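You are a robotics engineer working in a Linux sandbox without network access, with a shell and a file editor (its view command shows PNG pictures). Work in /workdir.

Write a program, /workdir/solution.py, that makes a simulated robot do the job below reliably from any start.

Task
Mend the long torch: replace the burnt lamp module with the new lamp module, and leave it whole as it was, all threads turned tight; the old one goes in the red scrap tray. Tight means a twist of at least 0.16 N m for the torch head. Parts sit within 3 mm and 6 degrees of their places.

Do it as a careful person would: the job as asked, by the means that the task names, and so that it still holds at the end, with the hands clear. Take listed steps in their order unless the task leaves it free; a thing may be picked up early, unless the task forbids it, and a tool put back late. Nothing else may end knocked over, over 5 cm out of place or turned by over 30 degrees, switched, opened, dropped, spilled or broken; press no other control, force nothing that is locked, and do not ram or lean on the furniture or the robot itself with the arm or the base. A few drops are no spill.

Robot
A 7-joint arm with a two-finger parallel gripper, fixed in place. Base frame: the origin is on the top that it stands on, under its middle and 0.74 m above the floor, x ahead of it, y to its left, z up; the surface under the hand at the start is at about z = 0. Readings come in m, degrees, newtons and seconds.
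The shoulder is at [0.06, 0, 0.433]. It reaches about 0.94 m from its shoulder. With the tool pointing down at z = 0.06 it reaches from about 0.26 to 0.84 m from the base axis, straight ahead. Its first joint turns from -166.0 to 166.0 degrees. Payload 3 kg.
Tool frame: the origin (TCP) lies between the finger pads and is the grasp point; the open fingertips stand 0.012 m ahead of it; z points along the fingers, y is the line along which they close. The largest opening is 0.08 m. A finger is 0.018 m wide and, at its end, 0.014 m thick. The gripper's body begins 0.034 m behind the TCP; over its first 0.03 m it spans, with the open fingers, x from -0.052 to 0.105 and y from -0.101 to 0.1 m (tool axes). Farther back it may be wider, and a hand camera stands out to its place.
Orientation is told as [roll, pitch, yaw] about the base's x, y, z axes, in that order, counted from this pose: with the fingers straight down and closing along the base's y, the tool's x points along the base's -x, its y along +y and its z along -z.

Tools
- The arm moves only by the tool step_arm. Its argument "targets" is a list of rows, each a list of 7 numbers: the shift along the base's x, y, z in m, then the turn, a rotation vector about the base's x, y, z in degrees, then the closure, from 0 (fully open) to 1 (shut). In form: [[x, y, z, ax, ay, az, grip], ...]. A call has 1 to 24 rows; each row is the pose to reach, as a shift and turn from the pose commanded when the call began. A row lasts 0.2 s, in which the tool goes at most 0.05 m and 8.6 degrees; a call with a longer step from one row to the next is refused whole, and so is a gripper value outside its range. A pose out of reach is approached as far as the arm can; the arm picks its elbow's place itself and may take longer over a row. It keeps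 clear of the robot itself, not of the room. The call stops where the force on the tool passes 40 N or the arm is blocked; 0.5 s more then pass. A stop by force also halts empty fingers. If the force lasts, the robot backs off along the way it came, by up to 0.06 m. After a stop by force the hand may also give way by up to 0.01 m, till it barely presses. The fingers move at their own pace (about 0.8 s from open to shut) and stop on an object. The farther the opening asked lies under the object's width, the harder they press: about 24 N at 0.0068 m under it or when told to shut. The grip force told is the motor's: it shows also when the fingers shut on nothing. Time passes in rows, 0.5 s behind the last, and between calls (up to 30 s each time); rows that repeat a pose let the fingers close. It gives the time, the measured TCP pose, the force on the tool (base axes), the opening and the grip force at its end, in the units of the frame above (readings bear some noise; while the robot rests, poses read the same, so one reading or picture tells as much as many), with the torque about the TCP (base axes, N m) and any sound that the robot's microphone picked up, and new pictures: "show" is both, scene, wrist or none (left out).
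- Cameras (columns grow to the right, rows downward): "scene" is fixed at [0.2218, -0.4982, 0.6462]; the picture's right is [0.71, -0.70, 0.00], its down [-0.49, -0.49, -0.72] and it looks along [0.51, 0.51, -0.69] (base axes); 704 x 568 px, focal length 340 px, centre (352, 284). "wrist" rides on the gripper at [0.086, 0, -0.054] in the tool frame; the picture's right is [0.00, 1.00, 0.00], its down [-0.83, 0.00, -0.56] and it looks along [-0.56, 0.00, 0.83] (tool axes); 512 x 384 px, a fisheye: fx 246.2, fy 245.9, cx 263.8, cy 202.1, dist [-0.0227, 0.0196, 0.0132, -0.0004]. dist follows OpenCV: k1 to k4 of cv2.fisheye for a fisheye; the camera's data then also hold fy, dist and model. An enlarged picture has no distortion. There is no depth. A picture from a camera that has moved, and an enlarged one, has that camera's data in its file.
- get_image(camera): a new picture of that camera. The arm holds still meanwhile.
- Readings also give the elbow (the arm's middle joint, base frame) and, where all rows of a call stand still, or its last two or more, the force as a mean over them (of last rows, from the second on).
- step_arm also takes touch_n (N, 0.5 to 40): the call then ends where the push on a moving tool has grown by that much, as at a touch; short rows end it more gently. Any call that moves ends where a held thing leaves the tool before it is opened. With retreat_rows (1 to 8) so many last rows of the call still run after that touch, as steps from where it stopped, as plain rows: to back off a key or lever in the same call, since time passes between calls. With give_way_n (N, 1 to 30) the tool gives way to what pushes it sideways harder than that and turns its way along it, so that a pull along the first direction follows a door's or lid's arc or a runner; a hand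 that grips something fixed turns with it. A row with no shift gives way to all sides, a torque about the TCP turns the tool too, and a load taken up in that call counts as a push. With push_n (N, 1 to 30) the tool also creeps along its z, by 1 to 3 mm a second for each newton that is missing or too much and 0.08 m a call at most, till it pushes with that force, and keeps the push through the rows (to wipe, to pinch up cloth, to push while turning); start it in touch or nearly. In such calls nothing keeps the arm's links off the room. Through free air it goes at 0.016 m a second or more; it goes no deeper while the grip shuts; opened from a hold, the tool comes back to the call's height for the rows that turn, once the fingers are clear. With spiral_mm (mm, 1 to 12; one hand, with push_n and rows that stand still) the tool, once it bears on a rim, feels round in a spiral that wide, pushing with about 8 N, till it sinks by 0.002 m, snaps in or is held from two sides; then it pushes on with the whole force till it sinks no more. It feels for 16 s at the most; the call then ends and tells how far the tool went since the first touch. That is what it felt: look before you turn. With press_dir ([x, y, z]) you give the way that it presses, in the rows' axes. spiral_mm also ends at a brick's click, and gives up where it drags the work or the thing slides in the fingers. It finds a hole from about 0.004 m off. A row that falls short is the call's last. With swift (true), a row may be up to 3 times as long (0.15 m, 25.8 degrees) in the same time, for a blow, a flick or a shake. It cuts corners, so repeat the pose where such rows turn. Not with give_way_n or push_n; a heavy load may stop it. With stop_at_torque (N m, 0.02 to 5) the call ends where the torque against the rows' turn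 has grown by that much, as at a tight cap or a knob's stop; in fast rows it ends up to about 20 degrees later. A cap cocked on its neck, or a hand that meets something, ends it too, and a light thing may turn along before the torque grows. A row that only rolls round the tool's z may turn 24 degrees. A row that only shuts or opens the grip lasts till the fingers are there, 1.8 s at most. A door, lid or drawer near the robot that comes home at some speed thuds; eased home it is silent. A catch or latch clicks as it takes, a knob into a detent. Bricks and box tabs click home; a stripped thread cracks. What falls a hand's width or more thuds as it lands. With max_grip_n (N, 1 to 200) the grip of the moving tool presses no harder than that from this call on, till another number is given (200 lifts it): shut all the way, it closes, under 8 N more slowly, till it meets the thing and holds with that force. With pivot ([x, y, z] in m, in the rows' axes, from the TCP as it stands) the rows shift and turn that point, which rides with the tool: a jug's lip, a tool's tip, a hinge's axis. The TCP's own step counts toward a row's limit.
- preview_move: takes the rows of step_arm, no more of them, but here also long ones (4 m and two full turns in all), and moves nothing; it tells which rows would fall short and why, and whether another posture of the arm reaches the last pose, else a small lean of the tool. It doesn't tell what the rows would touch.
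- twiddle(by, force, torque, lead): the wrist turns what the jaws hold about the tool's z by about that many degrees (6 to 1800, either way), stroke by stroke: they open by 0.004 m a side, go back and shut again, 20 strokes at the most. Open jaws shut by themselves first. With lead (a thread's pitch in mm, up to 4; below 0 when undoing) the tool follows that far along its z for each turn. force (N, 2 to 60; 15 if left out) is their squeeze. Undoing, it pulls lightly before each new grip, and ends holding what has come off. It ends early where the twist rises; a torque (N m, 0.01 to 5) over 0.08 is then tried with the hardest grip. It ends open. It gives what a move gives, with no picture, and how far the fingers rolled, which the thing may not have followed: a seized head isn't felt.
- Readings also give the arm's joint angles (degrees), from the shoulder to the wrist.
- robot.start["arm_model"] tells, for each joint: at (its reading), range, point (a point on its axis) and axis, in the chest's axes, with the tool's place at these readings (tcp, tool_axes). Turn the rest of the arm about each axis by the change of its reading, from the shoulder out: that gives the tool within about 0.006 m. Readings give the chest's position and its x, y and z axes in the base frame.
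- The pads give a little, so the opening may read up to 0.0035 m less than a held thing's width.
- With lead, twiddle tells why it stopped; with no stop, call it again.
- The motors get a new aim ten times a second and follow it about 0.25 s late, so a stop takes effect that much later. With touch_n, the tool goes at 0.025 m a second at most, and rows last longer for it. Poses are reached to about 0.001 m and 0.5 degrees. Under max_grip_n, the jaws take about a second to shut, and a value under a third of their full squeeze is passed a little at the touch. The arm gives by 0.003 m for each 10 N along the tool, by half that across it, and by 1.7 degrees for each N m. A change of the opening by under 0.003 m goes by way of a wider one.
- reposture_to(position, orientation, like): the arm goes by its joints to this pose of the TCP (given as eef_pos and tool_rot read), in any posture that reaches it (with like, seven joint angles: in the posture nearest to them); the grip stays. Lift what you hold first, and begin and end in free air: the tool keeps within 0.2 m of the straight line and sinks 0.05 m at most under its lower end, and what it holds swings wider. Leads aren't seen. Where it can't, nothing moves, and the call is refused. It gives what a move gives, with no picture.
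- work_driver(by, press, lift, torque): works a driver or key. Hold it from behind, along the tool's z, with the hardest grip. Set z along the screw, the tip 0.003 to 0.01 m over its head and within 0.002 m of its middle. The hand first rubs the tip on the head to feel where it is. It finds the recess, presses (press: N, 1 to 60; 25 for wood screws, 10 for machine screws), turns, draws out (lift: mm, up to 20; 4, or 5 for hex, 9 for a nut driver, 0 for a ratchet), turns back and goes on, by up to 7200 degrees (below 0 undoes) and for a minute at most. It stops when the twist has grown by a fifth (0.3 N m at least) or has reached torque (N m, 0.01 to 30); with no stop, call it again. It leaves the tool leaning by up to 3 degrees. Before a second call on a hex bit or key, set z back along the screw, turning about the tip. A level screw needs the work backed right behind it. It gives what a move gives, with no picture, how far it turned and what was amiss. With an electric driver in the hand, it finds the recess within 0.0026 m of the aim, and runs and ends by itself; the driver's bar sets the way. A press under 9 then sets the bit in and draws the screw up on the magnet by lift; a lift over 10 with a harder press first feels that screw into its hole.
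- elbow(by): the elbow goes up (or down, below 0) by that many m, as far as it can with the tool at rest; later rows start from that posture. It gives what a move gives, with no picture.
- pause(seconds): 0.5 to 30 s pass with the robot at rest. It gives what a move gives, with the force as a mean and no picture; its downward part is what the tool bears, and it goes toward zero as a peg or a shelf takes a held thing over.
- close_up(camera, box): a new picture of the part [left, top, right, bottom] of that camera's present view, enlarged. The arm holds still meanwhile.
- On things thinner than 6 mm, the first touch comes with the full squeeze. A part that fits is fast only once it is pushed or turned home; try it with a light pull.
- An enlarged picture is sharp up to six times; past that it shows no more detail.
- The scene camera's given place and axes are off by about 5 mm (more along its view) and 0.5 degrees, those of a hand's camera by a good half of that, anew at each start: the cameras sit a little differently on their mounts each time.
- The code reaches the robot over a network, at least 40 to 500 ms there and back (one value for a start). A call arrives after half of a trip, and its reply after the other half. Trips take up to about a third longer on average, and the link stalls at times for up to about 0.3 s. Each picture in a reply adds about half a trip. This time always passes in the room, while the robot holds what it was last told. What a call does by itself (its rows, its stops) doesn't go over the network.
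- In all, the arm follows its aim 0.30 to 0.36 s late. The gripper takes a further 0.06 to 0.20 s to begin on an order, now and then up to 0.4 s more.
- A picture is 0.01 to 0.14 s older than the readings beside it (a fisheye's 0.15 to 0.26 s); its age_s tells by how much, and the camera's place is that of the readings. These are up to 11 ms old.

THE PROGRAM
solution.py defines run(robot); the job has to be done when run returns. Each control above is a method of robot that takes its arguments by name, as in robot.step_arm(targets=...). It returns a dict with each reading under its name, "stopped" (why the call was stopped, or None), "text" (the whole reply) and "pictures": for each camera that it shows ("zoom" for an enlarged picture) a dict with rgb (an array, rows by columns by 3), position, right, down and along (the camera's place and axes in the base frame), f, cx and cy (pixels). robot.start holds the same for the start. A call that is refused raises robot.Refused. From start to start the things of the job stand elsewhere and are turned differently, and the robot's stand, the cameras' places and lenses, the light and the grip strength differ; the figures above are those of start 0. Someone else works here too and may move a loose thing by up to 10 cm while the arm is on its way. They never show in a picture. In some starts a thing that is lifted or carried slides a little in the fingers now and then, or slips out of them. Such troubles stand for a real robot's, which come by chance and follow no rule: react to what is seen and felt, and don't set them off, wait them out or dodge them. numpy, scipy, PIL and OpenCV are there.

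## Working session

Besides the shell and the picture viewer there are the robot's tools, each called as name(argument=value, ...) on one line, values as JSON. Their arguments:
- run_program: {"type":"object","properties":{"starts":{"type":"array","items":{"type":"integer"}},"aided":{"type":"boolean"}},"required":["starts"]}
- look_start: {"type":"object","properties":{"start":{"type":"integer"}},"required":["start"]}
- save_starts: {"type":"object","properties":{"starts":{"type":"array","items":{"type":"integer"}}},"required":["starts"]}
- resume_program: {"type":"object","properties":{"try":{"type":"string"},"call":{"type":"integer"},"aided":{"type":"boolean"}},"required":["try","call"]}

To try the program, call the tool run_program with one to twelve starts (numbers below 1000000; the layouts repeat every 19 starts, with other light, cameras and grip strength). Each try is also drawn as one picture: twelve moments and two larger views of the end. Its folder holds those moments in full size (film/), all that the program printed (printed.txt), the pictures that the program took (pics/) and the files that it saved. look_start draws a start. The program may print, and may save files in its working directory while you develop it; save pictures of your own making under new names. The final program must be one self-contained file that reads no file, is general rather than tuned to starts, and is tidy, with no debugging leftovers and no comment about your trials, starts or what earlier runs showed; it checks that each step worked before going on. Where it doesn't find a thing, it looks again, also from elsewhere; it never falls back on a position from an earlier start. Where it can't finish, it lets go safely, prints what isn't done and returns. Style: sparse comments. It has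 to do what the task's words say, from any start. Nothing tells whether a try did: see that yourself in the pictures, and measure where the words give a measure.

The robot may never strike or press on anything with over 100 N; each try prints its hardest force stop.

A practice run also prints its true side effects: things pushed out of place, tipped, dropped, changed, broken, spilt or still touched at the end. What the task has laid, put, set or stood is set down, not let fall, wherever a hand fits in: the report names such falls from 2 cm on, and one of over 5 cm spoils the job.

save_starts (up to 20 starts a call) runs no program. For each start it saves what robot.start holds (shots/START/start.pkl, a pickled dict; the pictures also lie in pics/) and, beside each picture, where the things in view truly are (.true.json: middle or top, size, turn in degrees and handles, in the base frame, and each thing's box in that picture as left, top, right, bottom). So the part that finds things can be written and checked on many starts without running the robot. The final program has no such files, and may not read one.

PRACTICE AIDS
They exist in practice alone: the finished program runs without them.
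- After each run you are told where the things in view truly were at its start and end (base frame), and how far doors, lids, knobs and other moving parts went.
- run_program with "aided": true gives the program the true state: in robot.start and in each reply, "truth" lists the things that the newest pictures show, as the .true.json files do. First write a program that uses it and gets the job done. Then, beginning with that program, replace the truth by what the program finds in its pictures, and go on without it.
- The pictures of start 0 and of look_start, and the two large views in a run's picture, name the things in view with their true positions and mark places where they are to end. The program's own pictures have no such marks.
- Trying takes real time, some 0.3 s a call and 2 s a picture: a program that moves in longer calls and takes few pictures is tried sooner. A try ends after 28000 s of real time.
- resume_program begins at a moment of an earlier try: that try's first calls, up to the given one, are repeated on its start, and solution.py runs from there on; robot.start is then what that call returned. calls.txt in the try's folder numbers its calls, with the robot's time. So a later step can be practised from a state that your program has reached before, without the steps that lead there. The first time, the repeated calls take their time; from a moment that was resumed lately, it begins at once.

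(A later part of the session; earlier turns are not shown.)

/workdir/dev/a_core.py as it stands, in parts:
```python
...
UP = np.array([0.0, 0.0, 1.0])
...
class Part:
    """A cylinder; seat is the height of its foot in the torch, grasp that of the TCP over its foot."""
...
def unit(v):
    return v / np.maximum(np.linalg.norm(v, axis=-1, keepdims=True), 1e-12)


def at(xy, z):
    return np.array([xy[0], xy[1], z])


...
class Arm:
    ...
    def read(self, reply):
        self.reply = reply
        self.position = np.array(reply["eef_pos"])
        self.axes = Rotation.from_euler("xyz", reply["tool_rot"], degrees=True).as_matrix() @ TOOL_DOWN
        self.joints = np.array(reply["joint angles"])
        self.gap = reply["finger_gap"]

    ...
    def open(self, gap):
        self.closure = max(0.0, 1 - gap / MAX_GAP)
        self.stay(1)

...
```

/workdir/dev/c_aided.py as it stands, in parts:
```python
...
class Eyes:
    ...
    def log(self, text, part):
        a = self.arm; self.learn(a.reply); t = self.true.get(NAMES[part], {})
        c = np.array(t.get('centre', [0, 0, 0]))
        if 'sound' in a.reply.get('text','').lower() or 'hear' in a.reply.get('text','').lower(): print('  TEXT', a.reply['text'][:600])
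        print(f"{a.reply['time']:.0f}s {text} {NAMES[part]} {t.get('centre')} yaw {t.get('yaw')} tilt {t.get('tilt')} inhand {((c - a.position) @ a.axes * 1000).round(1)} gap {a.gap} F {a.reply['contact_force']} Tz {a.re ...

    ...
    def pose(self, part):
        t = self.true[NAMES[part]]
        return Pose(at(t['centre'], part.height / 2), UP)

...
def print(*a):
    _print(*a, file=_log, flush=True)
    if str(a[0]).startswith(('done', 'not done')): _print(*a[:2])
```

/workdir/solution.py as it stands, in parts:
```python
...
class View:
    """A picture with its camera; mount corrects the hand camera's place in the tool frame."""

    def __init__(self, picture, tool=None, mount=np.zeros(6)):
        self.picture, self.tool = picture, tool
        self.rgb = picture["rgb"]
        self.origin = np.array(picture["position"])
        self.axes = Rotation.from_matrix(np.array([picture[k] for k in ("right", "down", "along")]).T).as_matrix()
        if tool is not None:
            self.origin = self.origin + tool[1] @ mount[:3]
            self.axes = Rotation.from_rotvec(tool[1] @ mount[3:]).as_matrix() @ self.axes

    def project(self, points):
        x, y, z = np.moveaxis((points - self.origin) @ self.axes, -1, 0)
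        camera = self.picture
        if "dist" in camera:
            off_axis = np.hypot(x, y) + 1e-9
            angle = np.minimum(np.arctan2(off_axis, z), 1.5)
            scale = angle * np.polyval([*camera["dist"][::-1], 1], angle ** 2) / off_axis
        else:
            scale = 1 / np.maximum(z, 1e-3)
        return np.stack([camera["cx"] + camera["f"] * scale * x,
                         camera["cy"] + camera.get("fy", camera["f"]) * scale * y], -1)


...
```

run_program(starts=[38,39,41,42,43,44,45,46,48,50,51,52], aided=true)

```text
start 38: the program ran to its end; ended at 339 s after 204 calls; force stops 0; side effects: none; picture: runs/010_start38/film.png
truly, at the start (base frame, m): lamp module middle [0.461, 0.285, 0.012], turned 2.0 degrees; reflector middle [0.284, 0.32, 0.146], turned 0.0 degrees; torch head middle [0.284, 0.32, 0.14], turned 0.0 degrees; burnt lamp module middle [0.284, 0.32, 0.128], turned 0.0 degrees; scrap tray top [0.478, 0.396, 0.004], turned 51.0 degrees; long torch body middle [0.284, 0.32, 0.066], turned 0.0 degrees; red scrap tray middle [0.478, 0.396, 0.011], turned 51.0 degrees; leaflet middle [0.16, 0.483, 0.133], turned 6.0 degrees
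truly, at the end (base frame, m): lamp module middle [0.284, 0.32, 0.128], turned 30.0 degrees; reflector middle [0.285, 0.32, 0.146], turned 13.0 degrees; torch head middle [0.284, 0.32, 0.14], turned -14.0 degrees; burnt lamp module middle [0.478, 0.396, 0.016], turned 18.0 degrees; scrap tray top [0.478, 0.396, 0.004], turned 51.0 degrees; long torch body middle [0.284, 0.32, 0.066], turned -4.0 degrees; leaflet middle [0.16, 0.483, 0.133], turned 6.0 degrees; red scrap tray middle [0.478, 0.396, 0.011], turned 51.0 degrees
done

start 39: the program ran to its end; ended at 138 s after 78 calls; force stops 0; side effects: none; picture: runs/010_start39/film.png
truly, at the start (base frame, m): lamp module middle [0.669, 0.269, 0.012], turned -159.0 degrees; reflector middle [0.384, 0.27, 0.146], turned 0.0 degrees; torch head middle [0.384, 0.27, 0.14], turned 0.0 degrees; burnt lamp module middle [0.384, 0.27, 0.128], turned 0.0 degrees; scrap tray top [0.544, 0.282, 0.004], turned 116.0 degrees; long torch body middle [0.384, 0.27, 0.066], turned 0.0 degrees; leaflet middle [0.45, 0.505, 0.133], turned -5.0 degrees; red scrap tray middle [0.544, 0.282, 0.011], turned 116.0 degrees
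truly, at the end (base frame, m): lamp module middle [0.669, 0.269, 0.012], turned -159.0 degrees; reflector middle [0.384, 0.27, 0.146], turned -3.0 degrees; torch head middle [0.314, 0.355, 0.028], turned -12.0 degrees; burnt lamp module middle [0.384, 0.27, 0.128], turned 4.0 degrees; scrap tray top [0.544, 0.282, 0.004], turned 116.0 degrees; long torch body middle [0.384, 0.27, 0.066], turned 3.0 degrees; leaflet middle [0.45, 0.505, 0.133], turned -5.0 degrees; red scrap tray middle [0.544, 0.282, 0.011], turned 116.0 degrees
not done: Dropped()

start 41: the program ran to its end; ended at 344 s after 214 calls; force stops 0; side effects: none; picture: runs/010_start41/film.png
truly, at the start (base frame, m): lamp module middle [0.651, 0.362, 0.012], turned -55.0 degrees; reflector middle [0.384, 0.32, 0.146], turned 0.0 degrees; torch head middle [0.384, 0.32, 0.14], turned 0.0 degrees; burnt lamp module middle [0.384, 0.32, 0.128], turned 0.0 degrees; scrap tray top [0.398, 0.214, 0.004], turned -145.0 degrees; long torch body middle [0.384, 0.32, 0.066], turned 0.0 degrees; leaflet middle [0.5, 0.514, 0.133], turned -1.0 degrees; red scrap tray middle [0.398, 0.214, 0.011], turned -145.0 degrees
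truly, at the end (base frame, m): lamp module middle [0.385, 0.32, 0.128], turned -38.0 degrees; reflector middle [0.385, 0.32, 0.146], turned 10.0 degrees; torch head middle [0.384, 0.32, 0.14], turned -15.0 degrees; burnt lamp module middle [0.398, 0.214, 0.016], turned 4.0 degrees; scrap tray top [0.398, 0.214, 0.004], turned -145.0 degrees; long torch body middle [0.384, 0.32, 0.066], turned -4.0 degrees; leaflet middle [0.5, 0.514, 0.133], turned -1.0 degrees; red scrap tray middle [0.398, 0.214, 0.011], turned -145.0 degrees
done

start 42: the program ran to its end; ended at 484 s after 226 calls; force stops 0; side effects: none; picture: runs/010_start42/film.png
truly, at the start (base frame, m): lamp module middle [0.546, -0.133, 0.012], turned -171.0 degrees; reflector middle [0.356, -0.045, 0.146], turned -45.0 degrees; torch head middle [0.356, -0.045, 0.14], turned -45.0 degrees; burnt lamp module middle [0.356, -0.045, 0.128], turned -45.0 degrees; scrap tray top [0.359, -0.21, 0.004], turned 63.0 degrees; leaflet middle [0.445, 0.139, 0.133], turned -40.0 degrees; long torch body middle [0.356, -0.045, 0.066], turned -45.0 degrees; yellow collar bit middle [0.114, 0.346, 0.033], turned -45.0 degrees; purple collar bit middle [0.095, 0.364, 0.033], turned -45.0 degrees
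truly, at the end (base frame, m): lamp module middle [0.356, -0.046, 0.128], turned -176.0 degrees; reflector middle [0.356, -0.046, 0.146], turned -39.0 degrees; torch head middle [0.356, -0.045, 0.14], turned -61.0 degrees; burnt lamp module middle [0.359, -0.21, 0.016], turned -64.0 degrees; scrap tray top [0.359, -0.21, 0.004], turned 63.0 degrees; long torch body middle [0.356, -0.045, 0.066], turned -49.0 degrees; leaflet middle [0.445, 0.139, 0.133], turned -40.0 degrees; red scrap tray middle [0.359, -0.21, 0.011], turned 63.0 degrees
done

start 43: the program ran to its end; ended at 404 s after 209 calls; force stops 0; side effects: none; picture: runs/010_start43/film.png
truly, at the start (base frame, m): lamp module middle [0.106, 0.335, 0.012], turned 78.0 degrees; reflector middle [0.045, 0.427, 0.146], turned 45.0 degrees; torch head middle [0.045, 0.427, 0.14], turned 45.0 degrees; burnt lamp module middle [0.045, 0.427, 0.128], turned 45.0 degrees; scrap tray top [0.194, 0.513, 0.004], turned -68.0 degrees; long torch body middle [0.045, 0.427, 0.066], turned 45.0 degrees; leaflet middle [-0.069, 0.664, 0.133], turned 42.0 degrees
truly, at the end (base frame, m): lamp module middle [0.046, 0.427, 0.128], turned -54.0 degrees; reflector middle [0.046, 0.428, 0.146], turned 55.0 degrees; torch head middle [0.045, 0.427, 0.14], turned 34.0 degrees; burnt lamp module middle [0.194, 0.513, 0.016], turned -8.0 degrees; scrap tray top [0.194, 0.513, 0.004], turned -68.0 degrees; long torch body middle [0.045, 0.427, 0.066], turned 42.0 degrees; leaflet middle [-0.069, 0.664, 0.133], turned 42.0 degrees; red scrap tray middle [0.194, 0.513, 0.011], turned -68.0 degrees
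done

start 44: the program ran to its end; ended at 364 s after 207 calls; force stops 0; side effects: none; picture: runs/010_start44/film.png
truly, at the start (base frame, m): lamp module middle [0.446, 0.248, 0.012], turned -48.0 degrees; reflector middle [0.434, 0.32, 0.146], turned 0.0 degrees; torch head middle [0.434, 0.32, 0.14], turned 0.0 degrees; scrap tray top [0.712, 0.351, 0.004], turned 23.0 degrees; long torch body middle [0.434, 0.32, 0.066], turned 0.0 degrees
truly, at the end (base frame, m): lamp module middle [0.434, 0.32, 0.128], turned -32.0 degrees; reflector middle [0.434, 0.32, 0.146], turned 11.0 degrees; torch head middle [0.434, 0.32, 0.14], turned -15.0 degrees; burnt lamp module middle [0.712, 0.351, 0.016], turned 2.0 degrees; scrap tray top [0.712, 0.351, 0.004], turned 23.0 degrees; long torch body middle [0.434, 0.32, 0.066], turned -4.0 degrees; leaflet middle [0.427, 0.565, 0.133], turned -1.0 degrees; red scrap tray middle [0.712, 0.351, 0.011], turned 23.0 degrees
done

start 45: the program ran to its end; ended at 328 s after 210 calls; force stops 0; side effects: none; picture: runs/010_start45/film.png
truly, at the start (base frame, m): lamp module middle [0.615, -0.15, 0.012], turned 52.0 degrees; reflector middle [0.498, -0.045, 0.146], turned -45.0 degrees; torch head middle [0.498, -0.045, 0.14], turned -45.0 degrees; burnt lamp module middle [0.498, -0.045, 0.128], turned -45.0 degrees; scrap tray top [0.488, -0.234, 0.004], turned -37.0 degrees; leaflet middle [0.681, 0.09, 0.133], turned -37.0 degrees; long torch body middle [0.498, -0.045, 0.066], turned -45.0 degrees
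truly, at the end (base frame, m): lamp module middle [0.497, -0.045, 0.128], turned 70.0 degrees; reflector middle [0.497, -0.045, 0.146], turned -34.0 degrees; torch head middle [0.498, -0.045, 0.14], turned -61.0 degrees; burnt lamp module middle [0.487, -0.235, 0.016], turned -55.0 degrees; scrap tray top [0.488, -0.234, 0.004], turned -37.0 degrees; long torch body middle [0.498, -0.045, 0.066], turned -49.0 degrees; leaflet middle [0.681, 0.09, 0.133], turned -37.0 degrees; red scrap tray middle [0.488, -0.234, 0.011], turned -37.0 degrees
done

start 46: the program ran to its end; ended at 336 s after 206 calls; force stops 0; side effects: none; picture: runs/010_start46/film.png
truly, at the start (base frame, m): lamp module middle [0.074, -0.284, 0.012], turned -173.0 degrees; reflector middle [0.22, -0.284, 0.146], turned -90.0 degrees; torch head middle [0.22, -0.284, 0.14], turned -90.0 degrees; burnt lamp module middle [0.22, -0.284, 0.128], turned -90.0 degrees; scrap tray top [0.244, -0.411, 0.004], turned -111.0 degrees
truly, at the end (base frame, m): lamp module middle [0.22, -0.284, 0.128], turned -145.0 degrees; reflector middle [0.22, -0.284, 0.146], turned -79.0 degrees; torch head middle [0.22, -0.284, 0.14], turned -106.0 degrees; burnt lamp module middle [0.244, -0.411, 0.016], turned -92.0 degrees; scrap tray top [0.244, -0.411, 0.004], turned -111.0 degrees; long torch body middle [0.22, -0.284, 0.066], turned -94.0 degrees; red scrap tray middle [0.244, -0.411, 0.011], turned -111.0 degrees; leaflet middle [0.466, -0.243, 0.133], turned -93.0 degrees
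done

start 48: the program ran to its end; ended at 198 s after 118 calls; force stops 0; side effects: none; picture: runs/010_start48/film.png
truly, at the start (base frame, m): lamp module middle [0.282, 0.387, 0.012], turned 12.0 degrees; reflector middle [0.234, 0.32, 0.146], turned 0.0 degrees; torch head middle [0.234, 0.32, 0.14], turned 0.0 degrees; burnt lamp module middle [0.234, 0.32, 0.128], turned 0.0 degrees; scrap tray top [0.466, 0.297, 0.004], turned -154.0 degrees; red scrap tray middle [0.466, 0.297, 0.011], turned -154.0 degrees; long torch body middle [0.234, 0.32, 0.066], turned 0.0 degrees; leaflet middle [0.276, 0.561, 0.133], turned -4.0 degrees
truly, at the end (base frame, m): lamp module middle [0.276, 0.393, 0.012], turned 3.0 degrees; reflector middle [0.101, 0.343, 0.014], turned 35.0 degrees; torch head middle [0.305, 0.236, 0.028], turned -34.0 degrees; burnt lamp module middle [0.466, 0.297, 0.016], turned -17.0 degrees; scrap tray top [0.466, 0.297, 0.004], turned -154.0 degrees; long torch body middle [0.234, 0.32, 0.066], turned 4.0 degrees; leaflet middle [0.276, 0.561, 0.133], turned -4.0 degrees; red scrap tray middle [0.466, 0.297, 0.011], turned -154.0 degrees
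not done: Dropped()

start 50: the program ran to its end; ended at 362 s after 213 calls; force stops 0; side effects: none; picture: runs/010_start50/film.png
truly, at the start (base frame, m): lamp module middle [0.281, -0.388, 0.012], turned 156.0 degrees; reflector middle [0.27, -0.284, 0.146], turned -90.0 degrees; torch head middle [0.27, -0.284, 0.14], turned -90.0 degrees; scrap tray top [0.288, -0.499, 0.004], turned 43.0 degrees; long torch body middle [0.27, -0.284, 0.066], turned -90.0 degrees; red scrap tray middle [0.288, -0.499, 0.011], turned 43.0 degrees; leaflet middle [0.494, -0.312, 0.133], turned -92.0 degrees
truly, at the end (base frame, m): lamp module middle [0.27, -0.284, 0.128], turned 66.0 degrees; reflector middle [0.269, -0.284, 0.146], turned -80.0 degrees; torch head middle [0.27, -0.284, 0.14], turned -103.0 degrees; burnt lamp module middle [0.289, -0.5, 0.016], turned -98.0 degrees; scrap tray top [0.288, -0.499, 0.004], turned 43.0 degrees; long torch body middle [0.27, -0.284, 0.066], turned -94.0 degrees; leaflet middle [0.494, -0.312, 0.133], turned -92.0 degrees; red scrap tray middle [0.288, -0.499, 0.011], turned 43.0 degrees
done

start 51: the program ran to its end; ended at 192 s after 108 calls; force stops 0; side effects: none; picture: runs/010_start51/film.png
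truly, at the start (base frame, m): lamp module middle [0.369, 0.403, 0.012], turned -80.0 degrees; reflector middle [0.334, 0.32, 0.146], turned 0.0 degrees; torch head middle [0.334, 0.32, 0.14], turned 0.0 degrees; burnt lamp module middle [0.334, 0.32, 0.128], turned 0.0 degrees; scrap tray top [0.411, 0.18, 0.004], turned -74.0 degrees; long torch body middle [0.334, 0.32, 0.066], turned 0.0 degrees; red scrap tray middle [0.411, 0.18, 0.011], turned -74.0 degrees; leaflet middle [0.426, 0.543, 0.133], turned 2.0 degrees
truly, at the end (base frame, m): lamp module middle [0.369, 0.403, 0.012], turned -80.0 degrees; reflector middle [0.494, 0.319, 0.014], turned -9.0 degrees; torch head middle [0.224, 0.32, 0.028], turned -73.0 degrees; burnt lamp module middle [0.411, 0.18, 0.016], turned -19.0 degrees; scrap tray top [0.411, 0.18, 0.004], turned -74.0 degrees; long torch body middle [0.334, 0.32, 0.066], turned 3.0 degrees; leaflet middle [0.426, 0.543, 0.133], turned 2.0 degrees; red scrap tray middle [0.411, 0.18, 0.011], turned -74.0 degrees
not done: Failure('the hand does not fit round the new lamp module')

start 52: the program ran to its end; ended at 373 s after 211 calls; force stops 0; side effects: none; picture: runs/010_start52/film.png
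truly, at the start (base frame, m): lamp module middle [0.428, 0.193, 0.012], turned 65.0 degrees; reflector middle [0.334, 0.32, 0.146], turned 0.0 degrees; torch head middle [0.334, 0.32, 0.14], turned 0.0 degrees; burnt lamp module middle [0.334, 0.32, 0.128], turned 0.0 degrees; scrap tray top [0.545, 0.267, 0.004], turned 28.0 degrees; yellow collar bit middle [-0.114, 0.425, 0.033], turned 0.0 degrees; purple collar bit middle [-0.14, 0.425, 0.033], turned 0.0 degrees; leaflet middle [0.401, 0.574, 0.133], turned -2.0 degrees; red collar bit middle [-0.166, 0.425, 0.033], turned 0.0 degrees; long torch body middle [0.334, 0.32, 0.066], turned 0.0 degrees; ten millimetre socket middle [-0.125, 0.355, 0.014], turned 0.0 degrees; pink collar bit middle [-0.192, 0.425, 0.033], turned 0.0 degrees; fourteen millimetre socket middle [-0.165, 0.355, 0.014], turned 0.0 degrees; long beech block middle [-0.205, 0.425, 0.009], turned 0.0 degrees; short bit rail middle [-0.15, 0.29, 0.011], turned 0.0 degrees
truly, at the end (base frame, m): lamp module middle [0.334, 0.32, 0.128], turned 95.0 degrees; reflector middle [0.335, 0.32, 0.146], turned 12.0 degrees; torch head middle [0.334, 0.32, 0.14], turned -15.0 degrees; burnt lamp module middle [0.545, 0.268, 0.016], turned 3.0 degrees; scrap tray top [0.545, 0.267, 0.004], turned 28.0 degrees; long torch body middle [0.334, 0.32, 0.066], turned -3.0 degrees; leaflet middle [0.401, 0.574, 0.133], turned -2.0 degrees; red scrap tray middle [0.545, 0.267, 0.011], turned 28.0 degrees
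done
```

```bash
cd /workdir; grep -c SLID runs/010*/log.txt | tr '\n' ' '; echo; grep -h -B2 -A3 SLID runs/010*/log.txt | cut -c1-170 | head -60; echo ==39; tail -n 32 runs/010_start39/log.txt | cut -c1-420 | head -14;  echo ==48; tail -n 30 runs/010_start48/log.txt | cut -c1-420 | head -14; grep -h "landed short" runs/010*/log.txt | awk '{print $4}' | tr '\n' ' '
```

```text
runs/010_start38/log.txt:0 runs/010_start39/log.txt:0 runs/010_start41/log.txt:0 runs/010_start42/log.txt:0 runs/010_start43/log.txt:0 runs/010_start44/log.txt:0 runs/010_start45/log.txt:0 runs/010_start46/log.txt:0 runs/010_start48/log.txt:0 runs/010_start50/log.txt:1 runs/010_start51/log.txt:0 runs/010_start52/log.txt:0 
128s spot reflector [0.336, -0.166, 0.075] yaw -60.0 tilt 0 inhand [-0.6 -0.5  9.8] gap 0.037 F [-0.4, -0.3, 0.6] Tz 0.02 q3 0.7 
130s inhand reflector [0.338, -0.165, 0.019] yaw -60.0 tilt 0 inhand [-0.3  0.3  9.4] gap 0.037 F [0.3, -0.7, 0.4] Tz 0.01 q3 0.5 
  SLID [-0.   0.   6.4]
135s put reflector [0.337, -0.167, 0.014] yaw -60.0 tilt 0 inhand [-0.8 -0.1 69.1] gap 0.0501 F [0.6, -0.4, 1.5] Tz 0.01 q3 0.4 
140s torch burnt lamp module [0.27, -0.284, 0.128] yaw -86.0 tilt 0 inhand [-0.3  0.2 64.4] gap 0.0501 F [-0.5, 0.7, 0.6] Tz 0.02 q3 -9.8 
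150s held burnt lamp module [0.272, -0.285, 0.169] yaw -86.0 tilt 0 inhand [-1.6 -0.3  8.4] gap 0.0248 F [0.3, 0.3, -1.0] Tz 0.01 q3 -10.2 
==39
37s stroke torch head [0.384, 0.27, 0.141] yaw -128.0 tilt 0 inhand [0.2 0.1 7.7] gap 0.0486 F [-1.4, -0.8, 3.4] Tz -0.04 q3 16.3 
48s stroke torch head [0.384, 0.27, 0.142] yaw 104.0 tilt 0 inhand [-0.6  0.1  8.3] gap 0.0475 F [-2.7, -2.3, 3.3] Tz -0.04 q3 15.5 
60s stroke torch head [0.384, 0.27, 0.143] yaw -23.0 tilt 0 inhand [-0.2  0.1  7.7] gap 0.048 F [0.5, -0.2, 0.2] Tz -0.01 q3 15.6 
72s stroke torch head [0.384, 0.27, 0.144] yaw -151.0 tilt 0 inhand [-0.7  0.2  7.8] gap 0.0486 F [-0.6, -0.1, 2.2] Tz -0.06 q3 15.2 
83s stroke torch head [0.383, 0.27, 0.144] yaw 81.0 tilt 0 inhand [-0.6 -0.2  8.8] gap 0.0488 F [0.7, 0.3, -0.2] Tz -0.05 q3 16.0 
86s load 0.9 torch head [0.384, 0.27, 0.153] yaw 81.0 tilt 0 inhand [-0.2  0.4  8.5] gap 0.0488 F [0.0, -1.0, -0.5] Tz 0.01 q3 17.6 
89s held torch head [0.383, 0.27, 0.204] yaw 81.0 tilt 0 inhand [0.2 0.3 8.7] gap 0.0488 F [-0.4, 0.2, -1.0] Tz 0.01 q3 24.8 
96s spot torch head [0.315, 0.353, 0.099] yaw -12.0 tilt 0 inhand [-0.2 -0.6  8.1] gap 0.0488 F [0.3, -0.5, 0.0] Tz -0.03 q3 0.2 
98s inhand torch head [0.314, 0.354, 0.04] yaw -12.0 tilt 0 inhand [ 0.2 -0.1  8.6] gap 0.0488 F [0.0, 0.5, -1.3] Tz 0.01 q3 0.1 
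104s put torch head [0.314, 0.355, 0.028] yaw -12.0 tilt 0 inhand [-1.6  0.5 67.6] gap 0.0605 F [0.1, -0.2, -0.3] Tz -0.01 q3 0.4 
109s torch reflector [0.384, 0.27, 0.146] yaw 4.0 tilt 0 inhand [-0.2  0.4 57.8] gap 0.0626 F [-0.1, -2.0, -0.2] Tz -0.03 q3 -3.8 
not done: Dropped() 18.8, -29.4]
elbow: [0.1594, 0.0831, 0.7308]
joints allow a turn about the tool's z of: [190.0, -220.0]
==48
118s held reflector [0.234, 0.32, 0.186] yaw 4.0 tilt 0 inhand [0.4 0.1 3.4] gap 0.038 F [-0.4, -0.7, -0.2] Tz 0.01 q3 15.5 
124s spot reflector [0.102, 0.343, 0.084] yaw 35.0 tilt 0 inhand [1.  0.1 2.4] gap 0.038 F [0.1, -0.3, 0.6] Tz 0.03 q3 -0.8 
126s inhand reflector [0.101, 0.343, 0.026] yaw 35.0 tilt 0 inhand [1.  0.3 2.8] gap 0.038 F [-0.8, 0.1, 0.3] Tz 0.01 q3 -1.2 
132s put reflector [0.101, 0.343, 0.014] yaw 35.0 tilt 0 inhand [-0.1  1.  61.4] gap 0.0498 F [0.7, 0.3, 0.8] Tz 0.01 q3 -1.0 
136s torch burnt lamp module [0.234, 0.32, 0.128] yaw 4.0 tilt 0 inhand [ 0.4  0.2 64.7] gap 0.0498 F [0.3, -1.0, 0.4] Tz 0.01 q3 -6.1 
145s held burnt lamp module [0.233, 0.32, 0.168] yaw 4.0 tilt 0 inhand [-0.1  0.4  9.2] gap 0.0251 F [0.7, -0.2, -1.1] Tz -0.01 q3 -4.9 
148s inhand burnt lamp module [0.465, 0.297, 0.028] yaw -17.0 tilt 0 inhand [ 0.3 -0.5  9. ] gap 0.0251 F [0.6, -0.1, -0.5] Tz -0.04 q3 0.4 
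154s put burnt lamp module [0.466, 0.297, 0.016] yaw -17.0 tilt 0 inhand [-1.5 -0.2 69.6] gap 0.0382 F [0.4, 0.6, -1.3] Tz -0.01 q3 0.7 
  way new lamp module 45 20 [-0.09  0.33  0.94]
163s locate lamp module [0.282, 0.387, 0.012] yaw 12.0 tilt 0 inhand [-4.3 -0.  71.2] gap 0.0421 F [0.0, 0.3, -0.1] Tz 0.02 q3 -6.3 
175s around lamp module [0.282, 0.387, 0.012] yaw 12.0 tilt 0 inhand [-4.7 -0.2 11.1] gap 0.0421 F [-0.1, -0.8, -1.3] Tz 0.0 q3 -7.2 
not done: Dropped() .2, 29.2, -23.2]
elbow: [0.154, 0.2388, 0.6303]
joints allow a turn about the tool's z of: [190.0, -210.0]
-0.0 0.3 4.9 0.2 0.2 4.9 0.0 -0.1 4.9 0.1 0.1 4.6 -0.2 0.0 4.7 0.0 0.1 4.8 -0.3 -0.0 4.7 -0.2 -0.0 11.4 0.0 -0.0 10.7 
```

```bash
cd /workdir; for s in 39 48; do echo == $s; grep -A14 "^REPLY" runs/010_start$s/log.txt | cut -c1-700 | head -8; tail -n 14 runs/010_start$s/calls.txt | head -8; done; echo == 50; sed -n 8,12p runs/010_start50/log.txt | cut -c1-170; sed -n 15,44p runs/010_start50/log.txt | cut -c1-260; echo == 52; grep -B3 -A6 "short 10.7" runs/010_start52/log.txt | cut -c1-330
```

```text
== 39
REPLY {'stopped': 'stopped in row 5: the held thing left the tool; the commanded pose is now the measured one', 'text': "time: 119.7\neef_pos: [0.3845, 0.27, 0.189]\ntool_rot: [-0.1, -0.1, 69.9]\ncontact_force: [-1.0, 0.4, 0.1]\nmean force: [-0.06, -0.18, 0.4]\nwrist_torque: [0.01, 0.0, -0.01]\nfinger_gap: 0.0\ngrasp_force: 25.8\njoint angles: [37.7, 9.0, 1.9, 152.1, -1.0, 18.8, -29.4]\nelbow: [0.1594, 0.0831, 0.7308]\njoints allow a turn about the tool's z of: [190.0, -220.0]\nchest position: [0.0001, -0.0002, 0.4329]\nchest axes: [[1.0, 0.0, 0.0], [0.0, 1.0, 0.0], [0.0, 0.0, 1.0]]\nstopped in row 5: the held thing left the tool; the commanded pose is now the measured one", 'time': 119.7, '
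time: 123.3
eef_pos: [0.3845, 0.27, 0.189]
tool_rot: [-0.1, -0.1, 69.9]
contact_force: [0.2, -0.1, -0.1]
mean force: [-0.11, -0.11, -0.03]
wrist_torque: [0.03, -0.03, 0.02]
finger_gap: 0.0
65 115.9 s step_arm
66 117.7 s step_arm
67 119.7 s step_arm
68 123.3 s pause
69 123.4 s get_image
70 125.0 s step_arm
71 127.2 s step_arm
72 130.3 s reposture_to
== 48
REPLY {'stopped': 'stopped in row 6: the held thing left the tool; the commanded pose is now the measured one', 'text': "time: 178.6\neef_pos: [0.2799, 0.3965, 0.0511]\ntool_rot: [0.0, 19.9, 105.2]\ncontact_force: [0.3, -0.3, 0.5]\nmean force: [-0.14, -0.2, 0.13]\nwrist_torque: [0.02, 0.0, -0.02]\nfinger_gap: 0.0\ngrasp_force: 19.0\njoint angles: [70.3, 38.5, -6.4, 129.0, -18.2, 29.2, -23.2]\nelbow: [0.154, 0.2388, 0.6303]\njoints allow a turn about the tool's z of: [190.0, -210.0]\nchest position: [0.0001, -0.0, 0.4332]\nchest axes: [[1.0, 0.0, 0.0], [0.0, 1.0, 0.0], [0.0, 0.0, 1.0]]\nstopped in row 6: the held thing left the tool; the commanded pose is now the measured one", 'time': 178.6,
time: 182.2
eef_pos: [0.2799, 0.3965, 0.0511]
tool_rot: [0.0, 19.9, 105.2]
contact_force: [0.6, 0.0, -0.8]
mean force: [-0.05, -0.07, -0.06]
wrist_torque: [-0.01, -0.01, 0.03]
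finger_gap: 0.0
105 175.1 s close_up
106 176.3 s step_arm
107 178.6 s step_arm
108 182.2 s pause
109 182.2 s get_image
110 183.8 s step_arm
111 187.2 s step_arm
112 190.3 s reposture_to
== 50
102s spot torch head [0.163, -0.304, 0.097] yaw -129.0 tilt 0 inhand [-0.2  0.1  8.8] gap 0.0487 F [0.7, -0.1, -0.8] Tz 0.01 q3 -1.2 
104s inhand torch head [0.162, -0.305, 0.039] yaw -129.0 tilt 0 inhand [-0.9  0.1  9.2] gap 0.0487 F [0.6, 0.1, -0.7] Tz -0.05 q3 -1.5 
109s put torch head [0.163, -0.303, 0.028] yaw -129.0 tilt 0 inhand [-0.3  1.7 67.8] gap 0.0607 F [1.0, 0.6, 0.4] Tz -0.03 q3 -1.4 
115s torch reflector [0.27, -0.284, 0.146] yaw -86.0 tilt 0 inhand [ 0.1  0.2 57.8] gap 0.0615 F [0.5, -0.2, 0.1] Tz 0.03 q3 10.3 
124s held reflector [0.27, -0.285, 0.179] yaw -87.0 tilt 0 inhand [-0.8 -0.2  9.5] gap 0.037 F [-0.7, -0.5, -1.0] Tz -0.04 q3 9.9 
  SLID [-0.   0.   6.4]
135s put reflector [0.337, -0.167, 0.014] yaw -60.0 tilt 0 inhand [-0.8 -0.1 69.1] gap 0.0501 F [0.6, -0.4, 1.5] Tz 0.01 q3 0.4 
140s torch burnt lamp module [0.27, -0.284, 0.128] yaw -86.0 tilt 0 inhand [-0.3  0.2 64.4] gap 0.0501 F [-0.5, 0.7, 0.6] Tz 0.02 q3 -9.8 
150s held burnt lamp module [0.272, -0.285, 0.169] yaw -86.0 tilt 0 inhand [-1.6 -0.3  8.4] gap 0.0248 F [0.3, 0.3, -1.0] Tz 0.01 q3 -10.2 
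154s inhand burnt lamp module [0.288, -0.5, 0.027] yaw -98.0 tilt 0 inhand [-0.8  0.3  9.3] gap 0.0248 F [0.7, 1.0, 0.2] Tz 0.0 q3 -0.3 
159s put burnt lamp module [0.289, -0.5, 0.016] yaw -98.0 tilt 0 inhand [-1.8 -0.8 69.5] gap 0.0378 F [0.5, 0.1, -0.8] Tz 0.01 q3 -0.5 
  way new lamp module 135 0 [0. 0. 1.]
167s locate lamp module [0.281, -0.388, 0.012] yaw 156.0 tilt 0 inhand [ 0.   0.6 69.4] gap 0.0418 F [-0.1, 0.5, -0.1] Tz -0.02 q3 0.4 
179s around lamp module [0.281, -0.388, 0.012] yaw 156.0 tilt 0 inhand [0.9 0.6 8.9] gap 0.0418 F [-0.1, 0.0, 0.3] Tz 0.01 q3 0.3 
182s held lamp module [0.281, -0.389, 0.043] yaw 156.0 tilt 0 inhand [0.7 0.3 8.8] gap 0.0249 F [-0.3, -0.5, -0.4] Tz 0.0 q3 0.5 
187s inhand lamp module [0.27, -0.284, 0.161] yaw 73.0 tilt 0 inhand [0.8 0.2 8.7] gap 0.0249 F [-0.1, 0.6, -0.6] Tz -0.02 q3 -1.5 
187s above lamp module [0.27, -0.284, 0.162] yaw 73.0 tilt 0 inhand [0.8 0.2 7.7] gap 0.0249 F [-0.1, 0.6, -0.6] Tz -0.02 q3 -1.5 
195s landed short -0.2 lamp module [0.27, -0.284, 0.128] yaw 73.0 tilt 0 inhand [ 0.7 -0.4  8.7] gap 0.0249 F [-0.2, -0.6, 0.0] Tz 0.01 q3 -0.8 
198s seated lamp module [0.27, -0.284, 0.128] yaw 73.0 tilt 0 inhand [ 1.4 -0.4 57.6] gap 0.0439 F [-0.6, -0.1, -0.4] Tz 0.04 q3 -2.1 
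  way reflector 35 0 [0. 0. 1.]
204s locate reflector [0.337, -0.167, 0.014] yaw -60.0 tilt 0 inhand [ 1.5  0.2 62.8] gap 0.0615 F [-0.8, -0.3, 0.5] Tz -0.02 q3 -0.6 
214s around reflector [0.337, -0.167, 0.014] yaw -60.0 tilt 0 inhand [-0.1 -0.3  3.4] gap 0.0615 F [0.1, 0.3, -0.7] Tz 0.01 q3 -0.8 
218s held reflector [0.337, -0.166, 0.043] yaw -60.0 tilt 0 inhand [0.2 0.2 3.7] gap 0.0373 F [-0.1, -0.6, -0.6] Tz -0.03 q3 -0.8 
222s inhand reflector [0.27, -0.285, 0.18] yaw -72.0 tilt 0 inhand [-0.2 -0.3  3.4] gap 0.0373 F [0.4, -0.2, 0.2] Tz 0.0 q3 -8.3 
222s above reflector [0.27, -0.285, 0.18] yaw -72.0 tilt 0 inhand [-0.2 -0.3  3.4] gap 0.0373 F [0.4, -0.2, 0.2] Tz 0.0 q3 -8.3 
230s landed short -0.0 reflector [0.27, -0.283, 0.146] yaw -72.0 tilt 0 inhand [-0.7 -0.2  3.4] gap 0.0373 F [-0.4, 0.6, 0.8] Tz -0.02 q3 -4.7 
233s seated reflector [0.27, -0.283, 0.146] yaw -72.0 tilt 0 inhand [-1.7  0.9 54.9] gap 0.0566 F [0.1, 0.5, -0.1] Tz 0.01 q3 -9.8 
  way torch head 35 0 [0. 0. 1.]
239s locate torch head [0.163, -0.303, 0.028] yaw -129.0 tilt 0 inhand [ 0.5  1.2 67.7] gap 0.0734 F [0.3, -0.1, 0.4] Tz -0.01 q3 0.2 
251s around torch head [0.163, -0.303, 0.028] yaw -129.0 tilt 0 inhand [-1.2  0.6  8. ] gap 0.0734 F [0.5, 0.1, -0.6] Tz -0.01 q3 0.3 
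255s held torch head [0.164, -0.304, 0.057] yaw -129.0 tilt 0 inhand [-1.2 -0.4  8.5] gap 0.0485 F [0.2, 0.4, -0.3] Tz 0.02 q3 0.2 
259s inhand torch head [0.269, -0.284, 0.218] yaw -102.0 tilt 0 inhand [-0.7 -0.2  8.1] gap 0.0485 F [-0.4, -0.5, -0.4] Tz -0.03 q3 1.3 
259s above torch head [0.269, -0.284, 0.218] yaw -102.0 tilt 0 inhand [-0.7 -0.2  8.1] gap 0.0485 F [-0.4, -0.5, -0.4] Tz -0.03 q3 1.3 
269s landed short 11.4 torch head [0.269, -0.285, 0.151] yaw -102.0 tilt 0 inhand [-0.3  0.1  8.4] gap 0.0485 F [-0.5, 0.5, 0.6] Tz -0.05 q3 0.5 
topped in row 3: it sank and bears again, or is held from two sides; the commanded pose is now the measured one
== 52
252s held torch head [0.262, 0.405, 0.057] yaw -13.0 tilt 0 inhand [-0.4  0.4  8.8] gap 0.047 F [0.3, 0.0, -1.7] Tz -0.01 q3 0.4 
256s inhand torch head [0.334, 0.32, 0.218] yaw -12.0 tilt 0 inhand [-0.2 -0.1  8.3] gap 0.047 F [0.4, -0.6, -1.3] Tz 0.0 q3 -3.6 
256s above torch head [0.334, 0.32, 0.217] yaw -11.0 tilt 0 inhand [-0.2 -0.1  9.3] gap 0.047 F [0.4, -0.6, -1.3] Tz 0.0 q3 -3.6 
267s landed short 10.7 torch head [0.333, 0.32, 0.15] yaw -11.0 tilt 0 inhand [-0.4  0.2  8.9] gap 0.047 F [0.2, 0.8, 0.2] Tz 0.02 q3 1.4 
.0001, 1.0]]
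285s spiral short 3.8 torch head [0.333, 0.317, 0.145] yaw -14.0 tilt 1 inhand [ 0.2 -0.   7. ] gap 0.0469 F [2.3, 1.3, 6.4] Tz -0.01 q3 1.3 
289s turned 130 None torch head [0.332, 0.318, 0.144] yaw -144.0 tilt 1 inhand [ 0.3 -0.   7.5] gap 0.0469 F [1.7, 4.4, 8.1] Tz 0.06 q3 -22.0 
302s turned 362 None torch head [0.332, 0.32, 0.143] yaw -15.0 tilt 1 inhand [ 1.2 -0.1  5. ] gap 0.0476 F [1.2, 0.9, -0.1] Tz -0.01 q3 -16.5 
314s turned 594 None torch head [0.331, 0.32, 0.142] yaw 113.0 tilt 1 inhand [ 2.2 -0.   5.5] gap 0.0482 F [0.1, 1.5, 0.0] Tz 0.02 q3 -15.8 
326s turned 826 None torch head [0.331, 0.32, 0.141] yaw -119.0 tilt 1 inhand [ 1.7 -0.2  4.9] gap 0.0489 F [0.9, 0.3, 0.2] Tz 0.04 q3 -17.2 
```

```bash
cd /workdir; cat > dev/b_view.py <<'EOF'


# ---------------------------------------------------------------- pictures

class View:
    """A picture with its camera; mount corrects the hand camera's place in the tool frame."""

    def __init__(self, picture, tool=None, mount=np.zeros(6)):
        self.picture, self.tool, self.maps = picture, tool, {}
        self.rgb = picture["rgb"].astype(np.float32)
        self.origin = np.array(picture["position"])
        self.axes = Rotation.from_matrix(np.array([picture[k] for k in ("right", "down", "along")]).T).as_matrix()
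        if tool is not None:
            self.origin = self.origin + tool[1] @ mount[:3]
            self.axes = Rotation.from_rotvec(tool[1] @ mount[3:]).as_matrix() @ self.axes

    def project(self, points):
        x, y, z = np.moveaxis(((points - self.origin) @ self.axes).astype(np.float32), -1, 0)
        camera = self.picture
        if "dist" in camera:
            off_axis = np.hypot(x, y) + 1e-9
            angle = np.minimum(np.arctan2(off_axis, z), 1.5)
            scale = angle * np.polyval([*camera["dist"][::-1], 1], angle ** 2) / off_axis
        else:
            scale = 1 / np.maximum(z, 1e-3)
        return np.stack([camera["cx"] + camera["f"] * scale * x,
                         camera["cy"] + camera.get("fy", camera["f"]) * scale * y], -1).astype(np.float32)

    def sample(self, image, pixels, beyond=0.0):
        """An image's values at rows of pixels."""
        return cv2.remap(image, pixels, None, cv2.INTER_LINEAR, borderValue=(beyond,) * 4)

    def edges(self, spread):
        """Sharp edges, as vectors at twice their angle, nearly free of the light's strength."""
        if spread not in self.maps:
            image = blur(np.log(self.rgb + 14), 1.0)
            dx, dy = cv2.Sobel(image, -1, 1, 0, scale=1 / 8), cv2.Sobel(image, -1, 0, 1, scale=1 / 8)
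            strength = np.sqrt((dx * dx + dy * dy).sum(2)) + 1e-6
            field = np.stack([(dy * dy - dx * dx).sum(2), -2 * (dx * dy).sum(2)], -1) / strength[..., None] ** 2
            field *= np.tanh(0.6 * strength / (blur(strength, 4) + 0.02))[..., None]
            self.maps[spread] = blur(field, spread) * math.hypot(1, spread / 1.6)
        return self.maps[spread]

    def follows(self, points, tangents, spread):
        """How well the picture's edges run along curves: up to 1 at each point."""
        pixels = self.project(points)
        x, y = np.moveaxis(unit(self.project(points + 0.0005 * tangents) - pixels), -1, 0)
        field = self.sample(self.edges(spread), pixels)
        return field[..., 0] * (x * x - y * y) + field[..., 1] * 2 * x * y

    def pixels_per_metre(self, point):
        return self.picture["f"] / np.linalg.norm(point - self.origin)


def blur(image, sigma):
    return cv2.GaussianBlur(image, (0, 0), sigma)


def grid(*ranges):
    return np.stack(np.meshgrid(*ranges, indexing="ij"), -1).reshape(-1, len(ranges))


def scores(score, candidates):
    return np.concatenate([score(candidates[i:i + 2000]) for i in range(0, len(candidates), 2000)])


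def climb(score, start, steps, halvings=4):
    """Walks uphill from a start; gives the place reached and its score."""
    moves = grid(*[(0, -1, 1)] * len(steps)) * steps
    for _ in range(60):
        values = score(start + moves)
        start = start + moves[values.argmax()]
        if values.argmax() == 0:
            moves, halvings = moves / 2, halvings - 1
            if halvings < 0:
                break
    return start, float(values.max())


def contour(part, centres, axes, eye, count):
    """Points, tangents and weights of the lines that an eye sees on a part, for many poses at once."""
    sight = eye - centres
    above = (sight * axes).sum(-1, keepdims=True)
    toward = sight - above * axes
    distance = np.linalg.norm(toward, axis=-1, keepdims=True)
    toward, axes = unit(toward)[:, None], axes[:, None]
    aside, shares = np.cross(axes, toward), (np.arange(count) + 0.5) / count * 2 - 1
    limb = np.arccos(np.minimum(part.radius / distance, 1))
    points, tangents, weights = [], [], []

    def add(radius, height, angle, weight, straight=False):
        cos, sin = np.cos(angle)[..., None], np.sin(angle)[..., None]
        points.append(centres[:, None] + radius * (cos * toward + sin * aside) + height * axes)
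        tangents.append(np.broadcast_to(axes if straight else cos * aside - sin * toward, points[-1].shape))
        weights.append(np.broadcast_to(weight, points[-1].shape[:2]))

    for radius, height in part.circles:
        height -= part.height / 2
        faces_eye = (abs(height) > part.height / 2 - 0.002) & (above * np.sign(height) > abs(height) + 0.2 * distance)
        arc = np.where(faces_eye, np.pi, limb)
        add(radius, height, arc * shares, arc * radius * (faces_eye | (radius > 0.98 * part.radius)))
    for side in (-1, 1):
        add(part.radius, shares[::2, None] * part.height / 2, side * limb,
            part.height * distance / np.hypot(distance, above), straight=True)
    return np.hstack(points), np.hstack(tangents), np.hstack(weights)


def likeness(part, views, centres, axes, tolerance):
    """How well a part's lines lie on edges, within about a tolerance in metres."""
    total = 0
    for view in views:
        spread = max(0.7, round(tolerance * view.pixels_per_metre(centres.mean(0)) * 2) / 2)
        points, tangents, weights = contour(part, centres, axes, view.origin, 24 if spread > 2 else 60)
        total += (view.follows(points, tangents, spread) * weights).sum(1) / weights.sum(1)
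    return total / len(views)
EOF
cat > dev/t_common.py <<'EOF'
import sys,glob,pickle,time,dataclasses
for f in ['a_core','b_view']: exec(open(f'/workdir/dev/{f}.py').read())
sys.path.insert(0,'/workdir/dev'); from shots import sheet
RUNS=sorted(glob.glob('/workdir/runs/0[01][089]_*/shots.pkl'))
def load(p): return pickle.load(open(p,'rb'))
def name(p): return p.split('/')[-2].split('start')[1]
def draw(view,part,pose,gain=1.0):
    im=np.clip(255*(view.rgb/255)**0.6*gain,0,255).astype(np.uint8).copy()
    p,t,w=contour(part,pose.centre[None],pose.axis[None],view.origin,40)
    for u,ww in zip(view.project(p)[0],w[0]):
        if ww>0: cv2.circle(im,(int(u[0]*16),int(u[1]*16)),20,(0,255,255),-1,cv2.LINE_AA,4)
    return im
EOF
cat > dev/t_cal.py <<'EOF'
exec(open('/workdir/dev/t_common.py').read())
RING=Part('bezel',0.0245,0.006,0,0,((0.0245,0.006),(0.0172,0.006)))
def ups(n): return np.tile(UP,(n,1))
def ring(view,guess,part=RING):
    c=guess+grid(np.arange(-.008,.0081,.001),np.arange(-.008,.0081,.001),[-.004,0,.004])
    c=c[scores(lambda c:likeness(part,[view],c,ups(len(c)),0.001),c).argmax()]
    sight=unit(c-view.origin); side=unit(np.cross(sight,UP)); B=np.array([side,np.cross(side,sight),sight])
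    for tol in (0.0005,0.0001):
        d,q=climb(lambda d:likeness(part,[view],c+d@B,ups(len(d)),tol),np.zeros(3),[tol*2,tol*2,tol*6]); c=c+d@B
    return c,q
mounts={}
for p in RUNS:
    S=load(p); B=[s for s in S if s['tag']=='bezel']; true=np.array(B[0]['true']['torch head']['centre'])
    V=[View(s['picture'],s['tool']) for s in B]; F=[ring(v,at(true,0.164)) for v in V]
    def res(x):
        out=[]
        for v,(c,q) in zip(V,F):
            w=View(v.picture,v.tool,x[:6]); seen=(c-v.origin)@v.axes; e=(at(x[6:8],0.164)-w.origin)@w.axes-seen
            s=unit(seen); d=e@s; out+=list((e-d*s)/0.0002)+[(d-x[8]*np.linalg.norm(seen))/0.0008]
        return np.r_[out,x[:3]/0.003,x[3:6]/0.005,x[8]/0.005]
    r=least_squares(res,np.r_[np.zeros(6),true[:2],0],x_scale=0.001); x=r.x; mounts[name(p)]=x
    R=r.fun[:24].reshape(6,4)
    print(name(p),'q',np.round([q for c,q in F],2),'t',(x[:3]*1e3).round(1),'r',np.degrees(x[3:6]).round(2),'xy err',((x[6:8]-true[:2])*1e3).round(2),'scale %.4f'%x[8],'lat rms %.2f depth %.2f'%(np.sqrt((R[:,:3]**2).sum(1).mean())*.2,R[:,3].std()*.8))
pickle.dump(mounts,open('/workdir/dev/mounts.pkl','wb'))
EOF
time python3 dev/t_cal.py
```

```text
11 q [0.65 0.6  0.62 0.71 0.69 0.72] t [ 1.7  1.2 -2.2] r [ 0.21  0.44 -0.01] xy err [0.12 0.78] scale -0.0066 lat rms 0.19 depth 1.69
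13 q [0.57 0.64 0.54 0.63 0.62 0.72] t [-0.7  0.3 -0.5] r [-0.46  0.34  0.01] xy err [ 0.89 -0.41] scale -0.0020 lat rms 0.37 depth 1.36
2 q [0.59 0.63 0.58 0.72 0.64 0.74] t [-0.2 -0.4 -2. ] r [-0.19  0.19  0.  ] xy err [1.17 0.22] scale -0.0096 lat rms 0.16 depth 0.92
23 q [0.65 0.6  0.6  0.66 0.62 0.71] t [-4.1 -1.3  2. ] r [-0.08  0.27  0.01] xy err [ 1.07 -0.92] scale -0.0124 lat rms 0.12 depth 1.27
34 q [0.65 0.59 0.63 0.67 0.68 0.71] t [-1.7 -1.6  0.4] r [0.14 0.48 0.02] xy err [1.22 0.51] scale -0.0127 lat rms 0.10 depth 1.23
38 q [0.61 0.68 0.57 0.69 0.62 0.73] t [ 0.4 -1.2 -4.3] r [0.09 0.42 0.02] xy err [ 0.6  -1.01] scale -0.0071 lat rms 0.19 depth 0.74
39 q [0.59 0.63 0.57 0.69 0.67 0.7 ] t [-4.5 -3.6  4.1] r [ 0.06 -0.17  0.05] xy err [0.56 0.33] scale -0.0105 lat rms 0.29 depth 0.94
41 q [0.6  0.61 0.59 0.66 0.66 0.71] t [ 2.4  1.5 -2.5] r [ 0.05  0.28 -0.02] xy err [-1.   -0.41] scale -0.0088 lat rms 0.18 depth 0.94
42 q [0.59 0.55 0.61 0.66 0.61 0.7 ] t [-1.6 -0.1  5. ] r [-0.09  0.04 -0.01] xy err [-0.67  0.11] scale -0.0043 lat rms 0.19 depth 1.03
43 q [0.6  0.64 0.57 0.63 0.63 0.66] t [-0.6  1.   1.4] r [ 0.15  0.28 -0.01] xy err [0.09 0.98] scale -0.0093 lat rms 0.26 depth 0.96
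44 q [0.63 0.61 0.57 0.65 0.66 0.72] t [-0.3 -0.8  0.7] r [-0.05  0.27  0.01] xy err [-0.37 -0.7 ] scale -0.0149 lat rms 0.12 depth 1.18
45 q [0.62 0.64 0.58 0.69 0.7  0.69] t [-2.   1.   5.3] r [ 0.32  0.33 -0.02] xy err [ 1.07 -0.39] scale -0.0063 lat rms 0.28 depth 0.87
46 q [0.59 0.61 0.62 0.64 0.65 0.71] t [ 3.1  0.1 -5.7] r [ 0.17  0.23 -0.01] xy err [ 1.58 -0.14] scale -0.0139 lat rms 0.22 depth 1.75
48 q [0.58 0.66 0.57 0.67 0.63 0.73] t [-1.4  2.3  0.1] r [-0.19 -0.02 -0.02] xy err [-0.28 -0.95] scale -0.0101 lat rms 0.27 depth 0.95
50 q [0.58 0.64 0.58 0.64 0.66 0.7 ] t [ 0.2  0.6 -3. ] r [ 0.3   0.51 -0.01] xy err [0.74 0.31] scale -0.0074 lat rms 0.40 depth 0.89
51 q [0.59 0.63 0.57 0.64 0.67 0.72] t [-2.  -0.7  4.4] r [0.05 0.36 0.01] xy err [0.79 0.11] scale -0.0070 lat rms 0.16 depth 0.93
52 q [0.65 0.66 0.59 0.64 0.65 0.68] t [ 2.7  3.  -4.5] r [-0.21  0.74 -0.04] xy err [0.08 0.73] scale -0.0127 lat rms 0.17 depth 1.35
real	0m24.766s
user	0m23.567s
sys	0m0.870s
```

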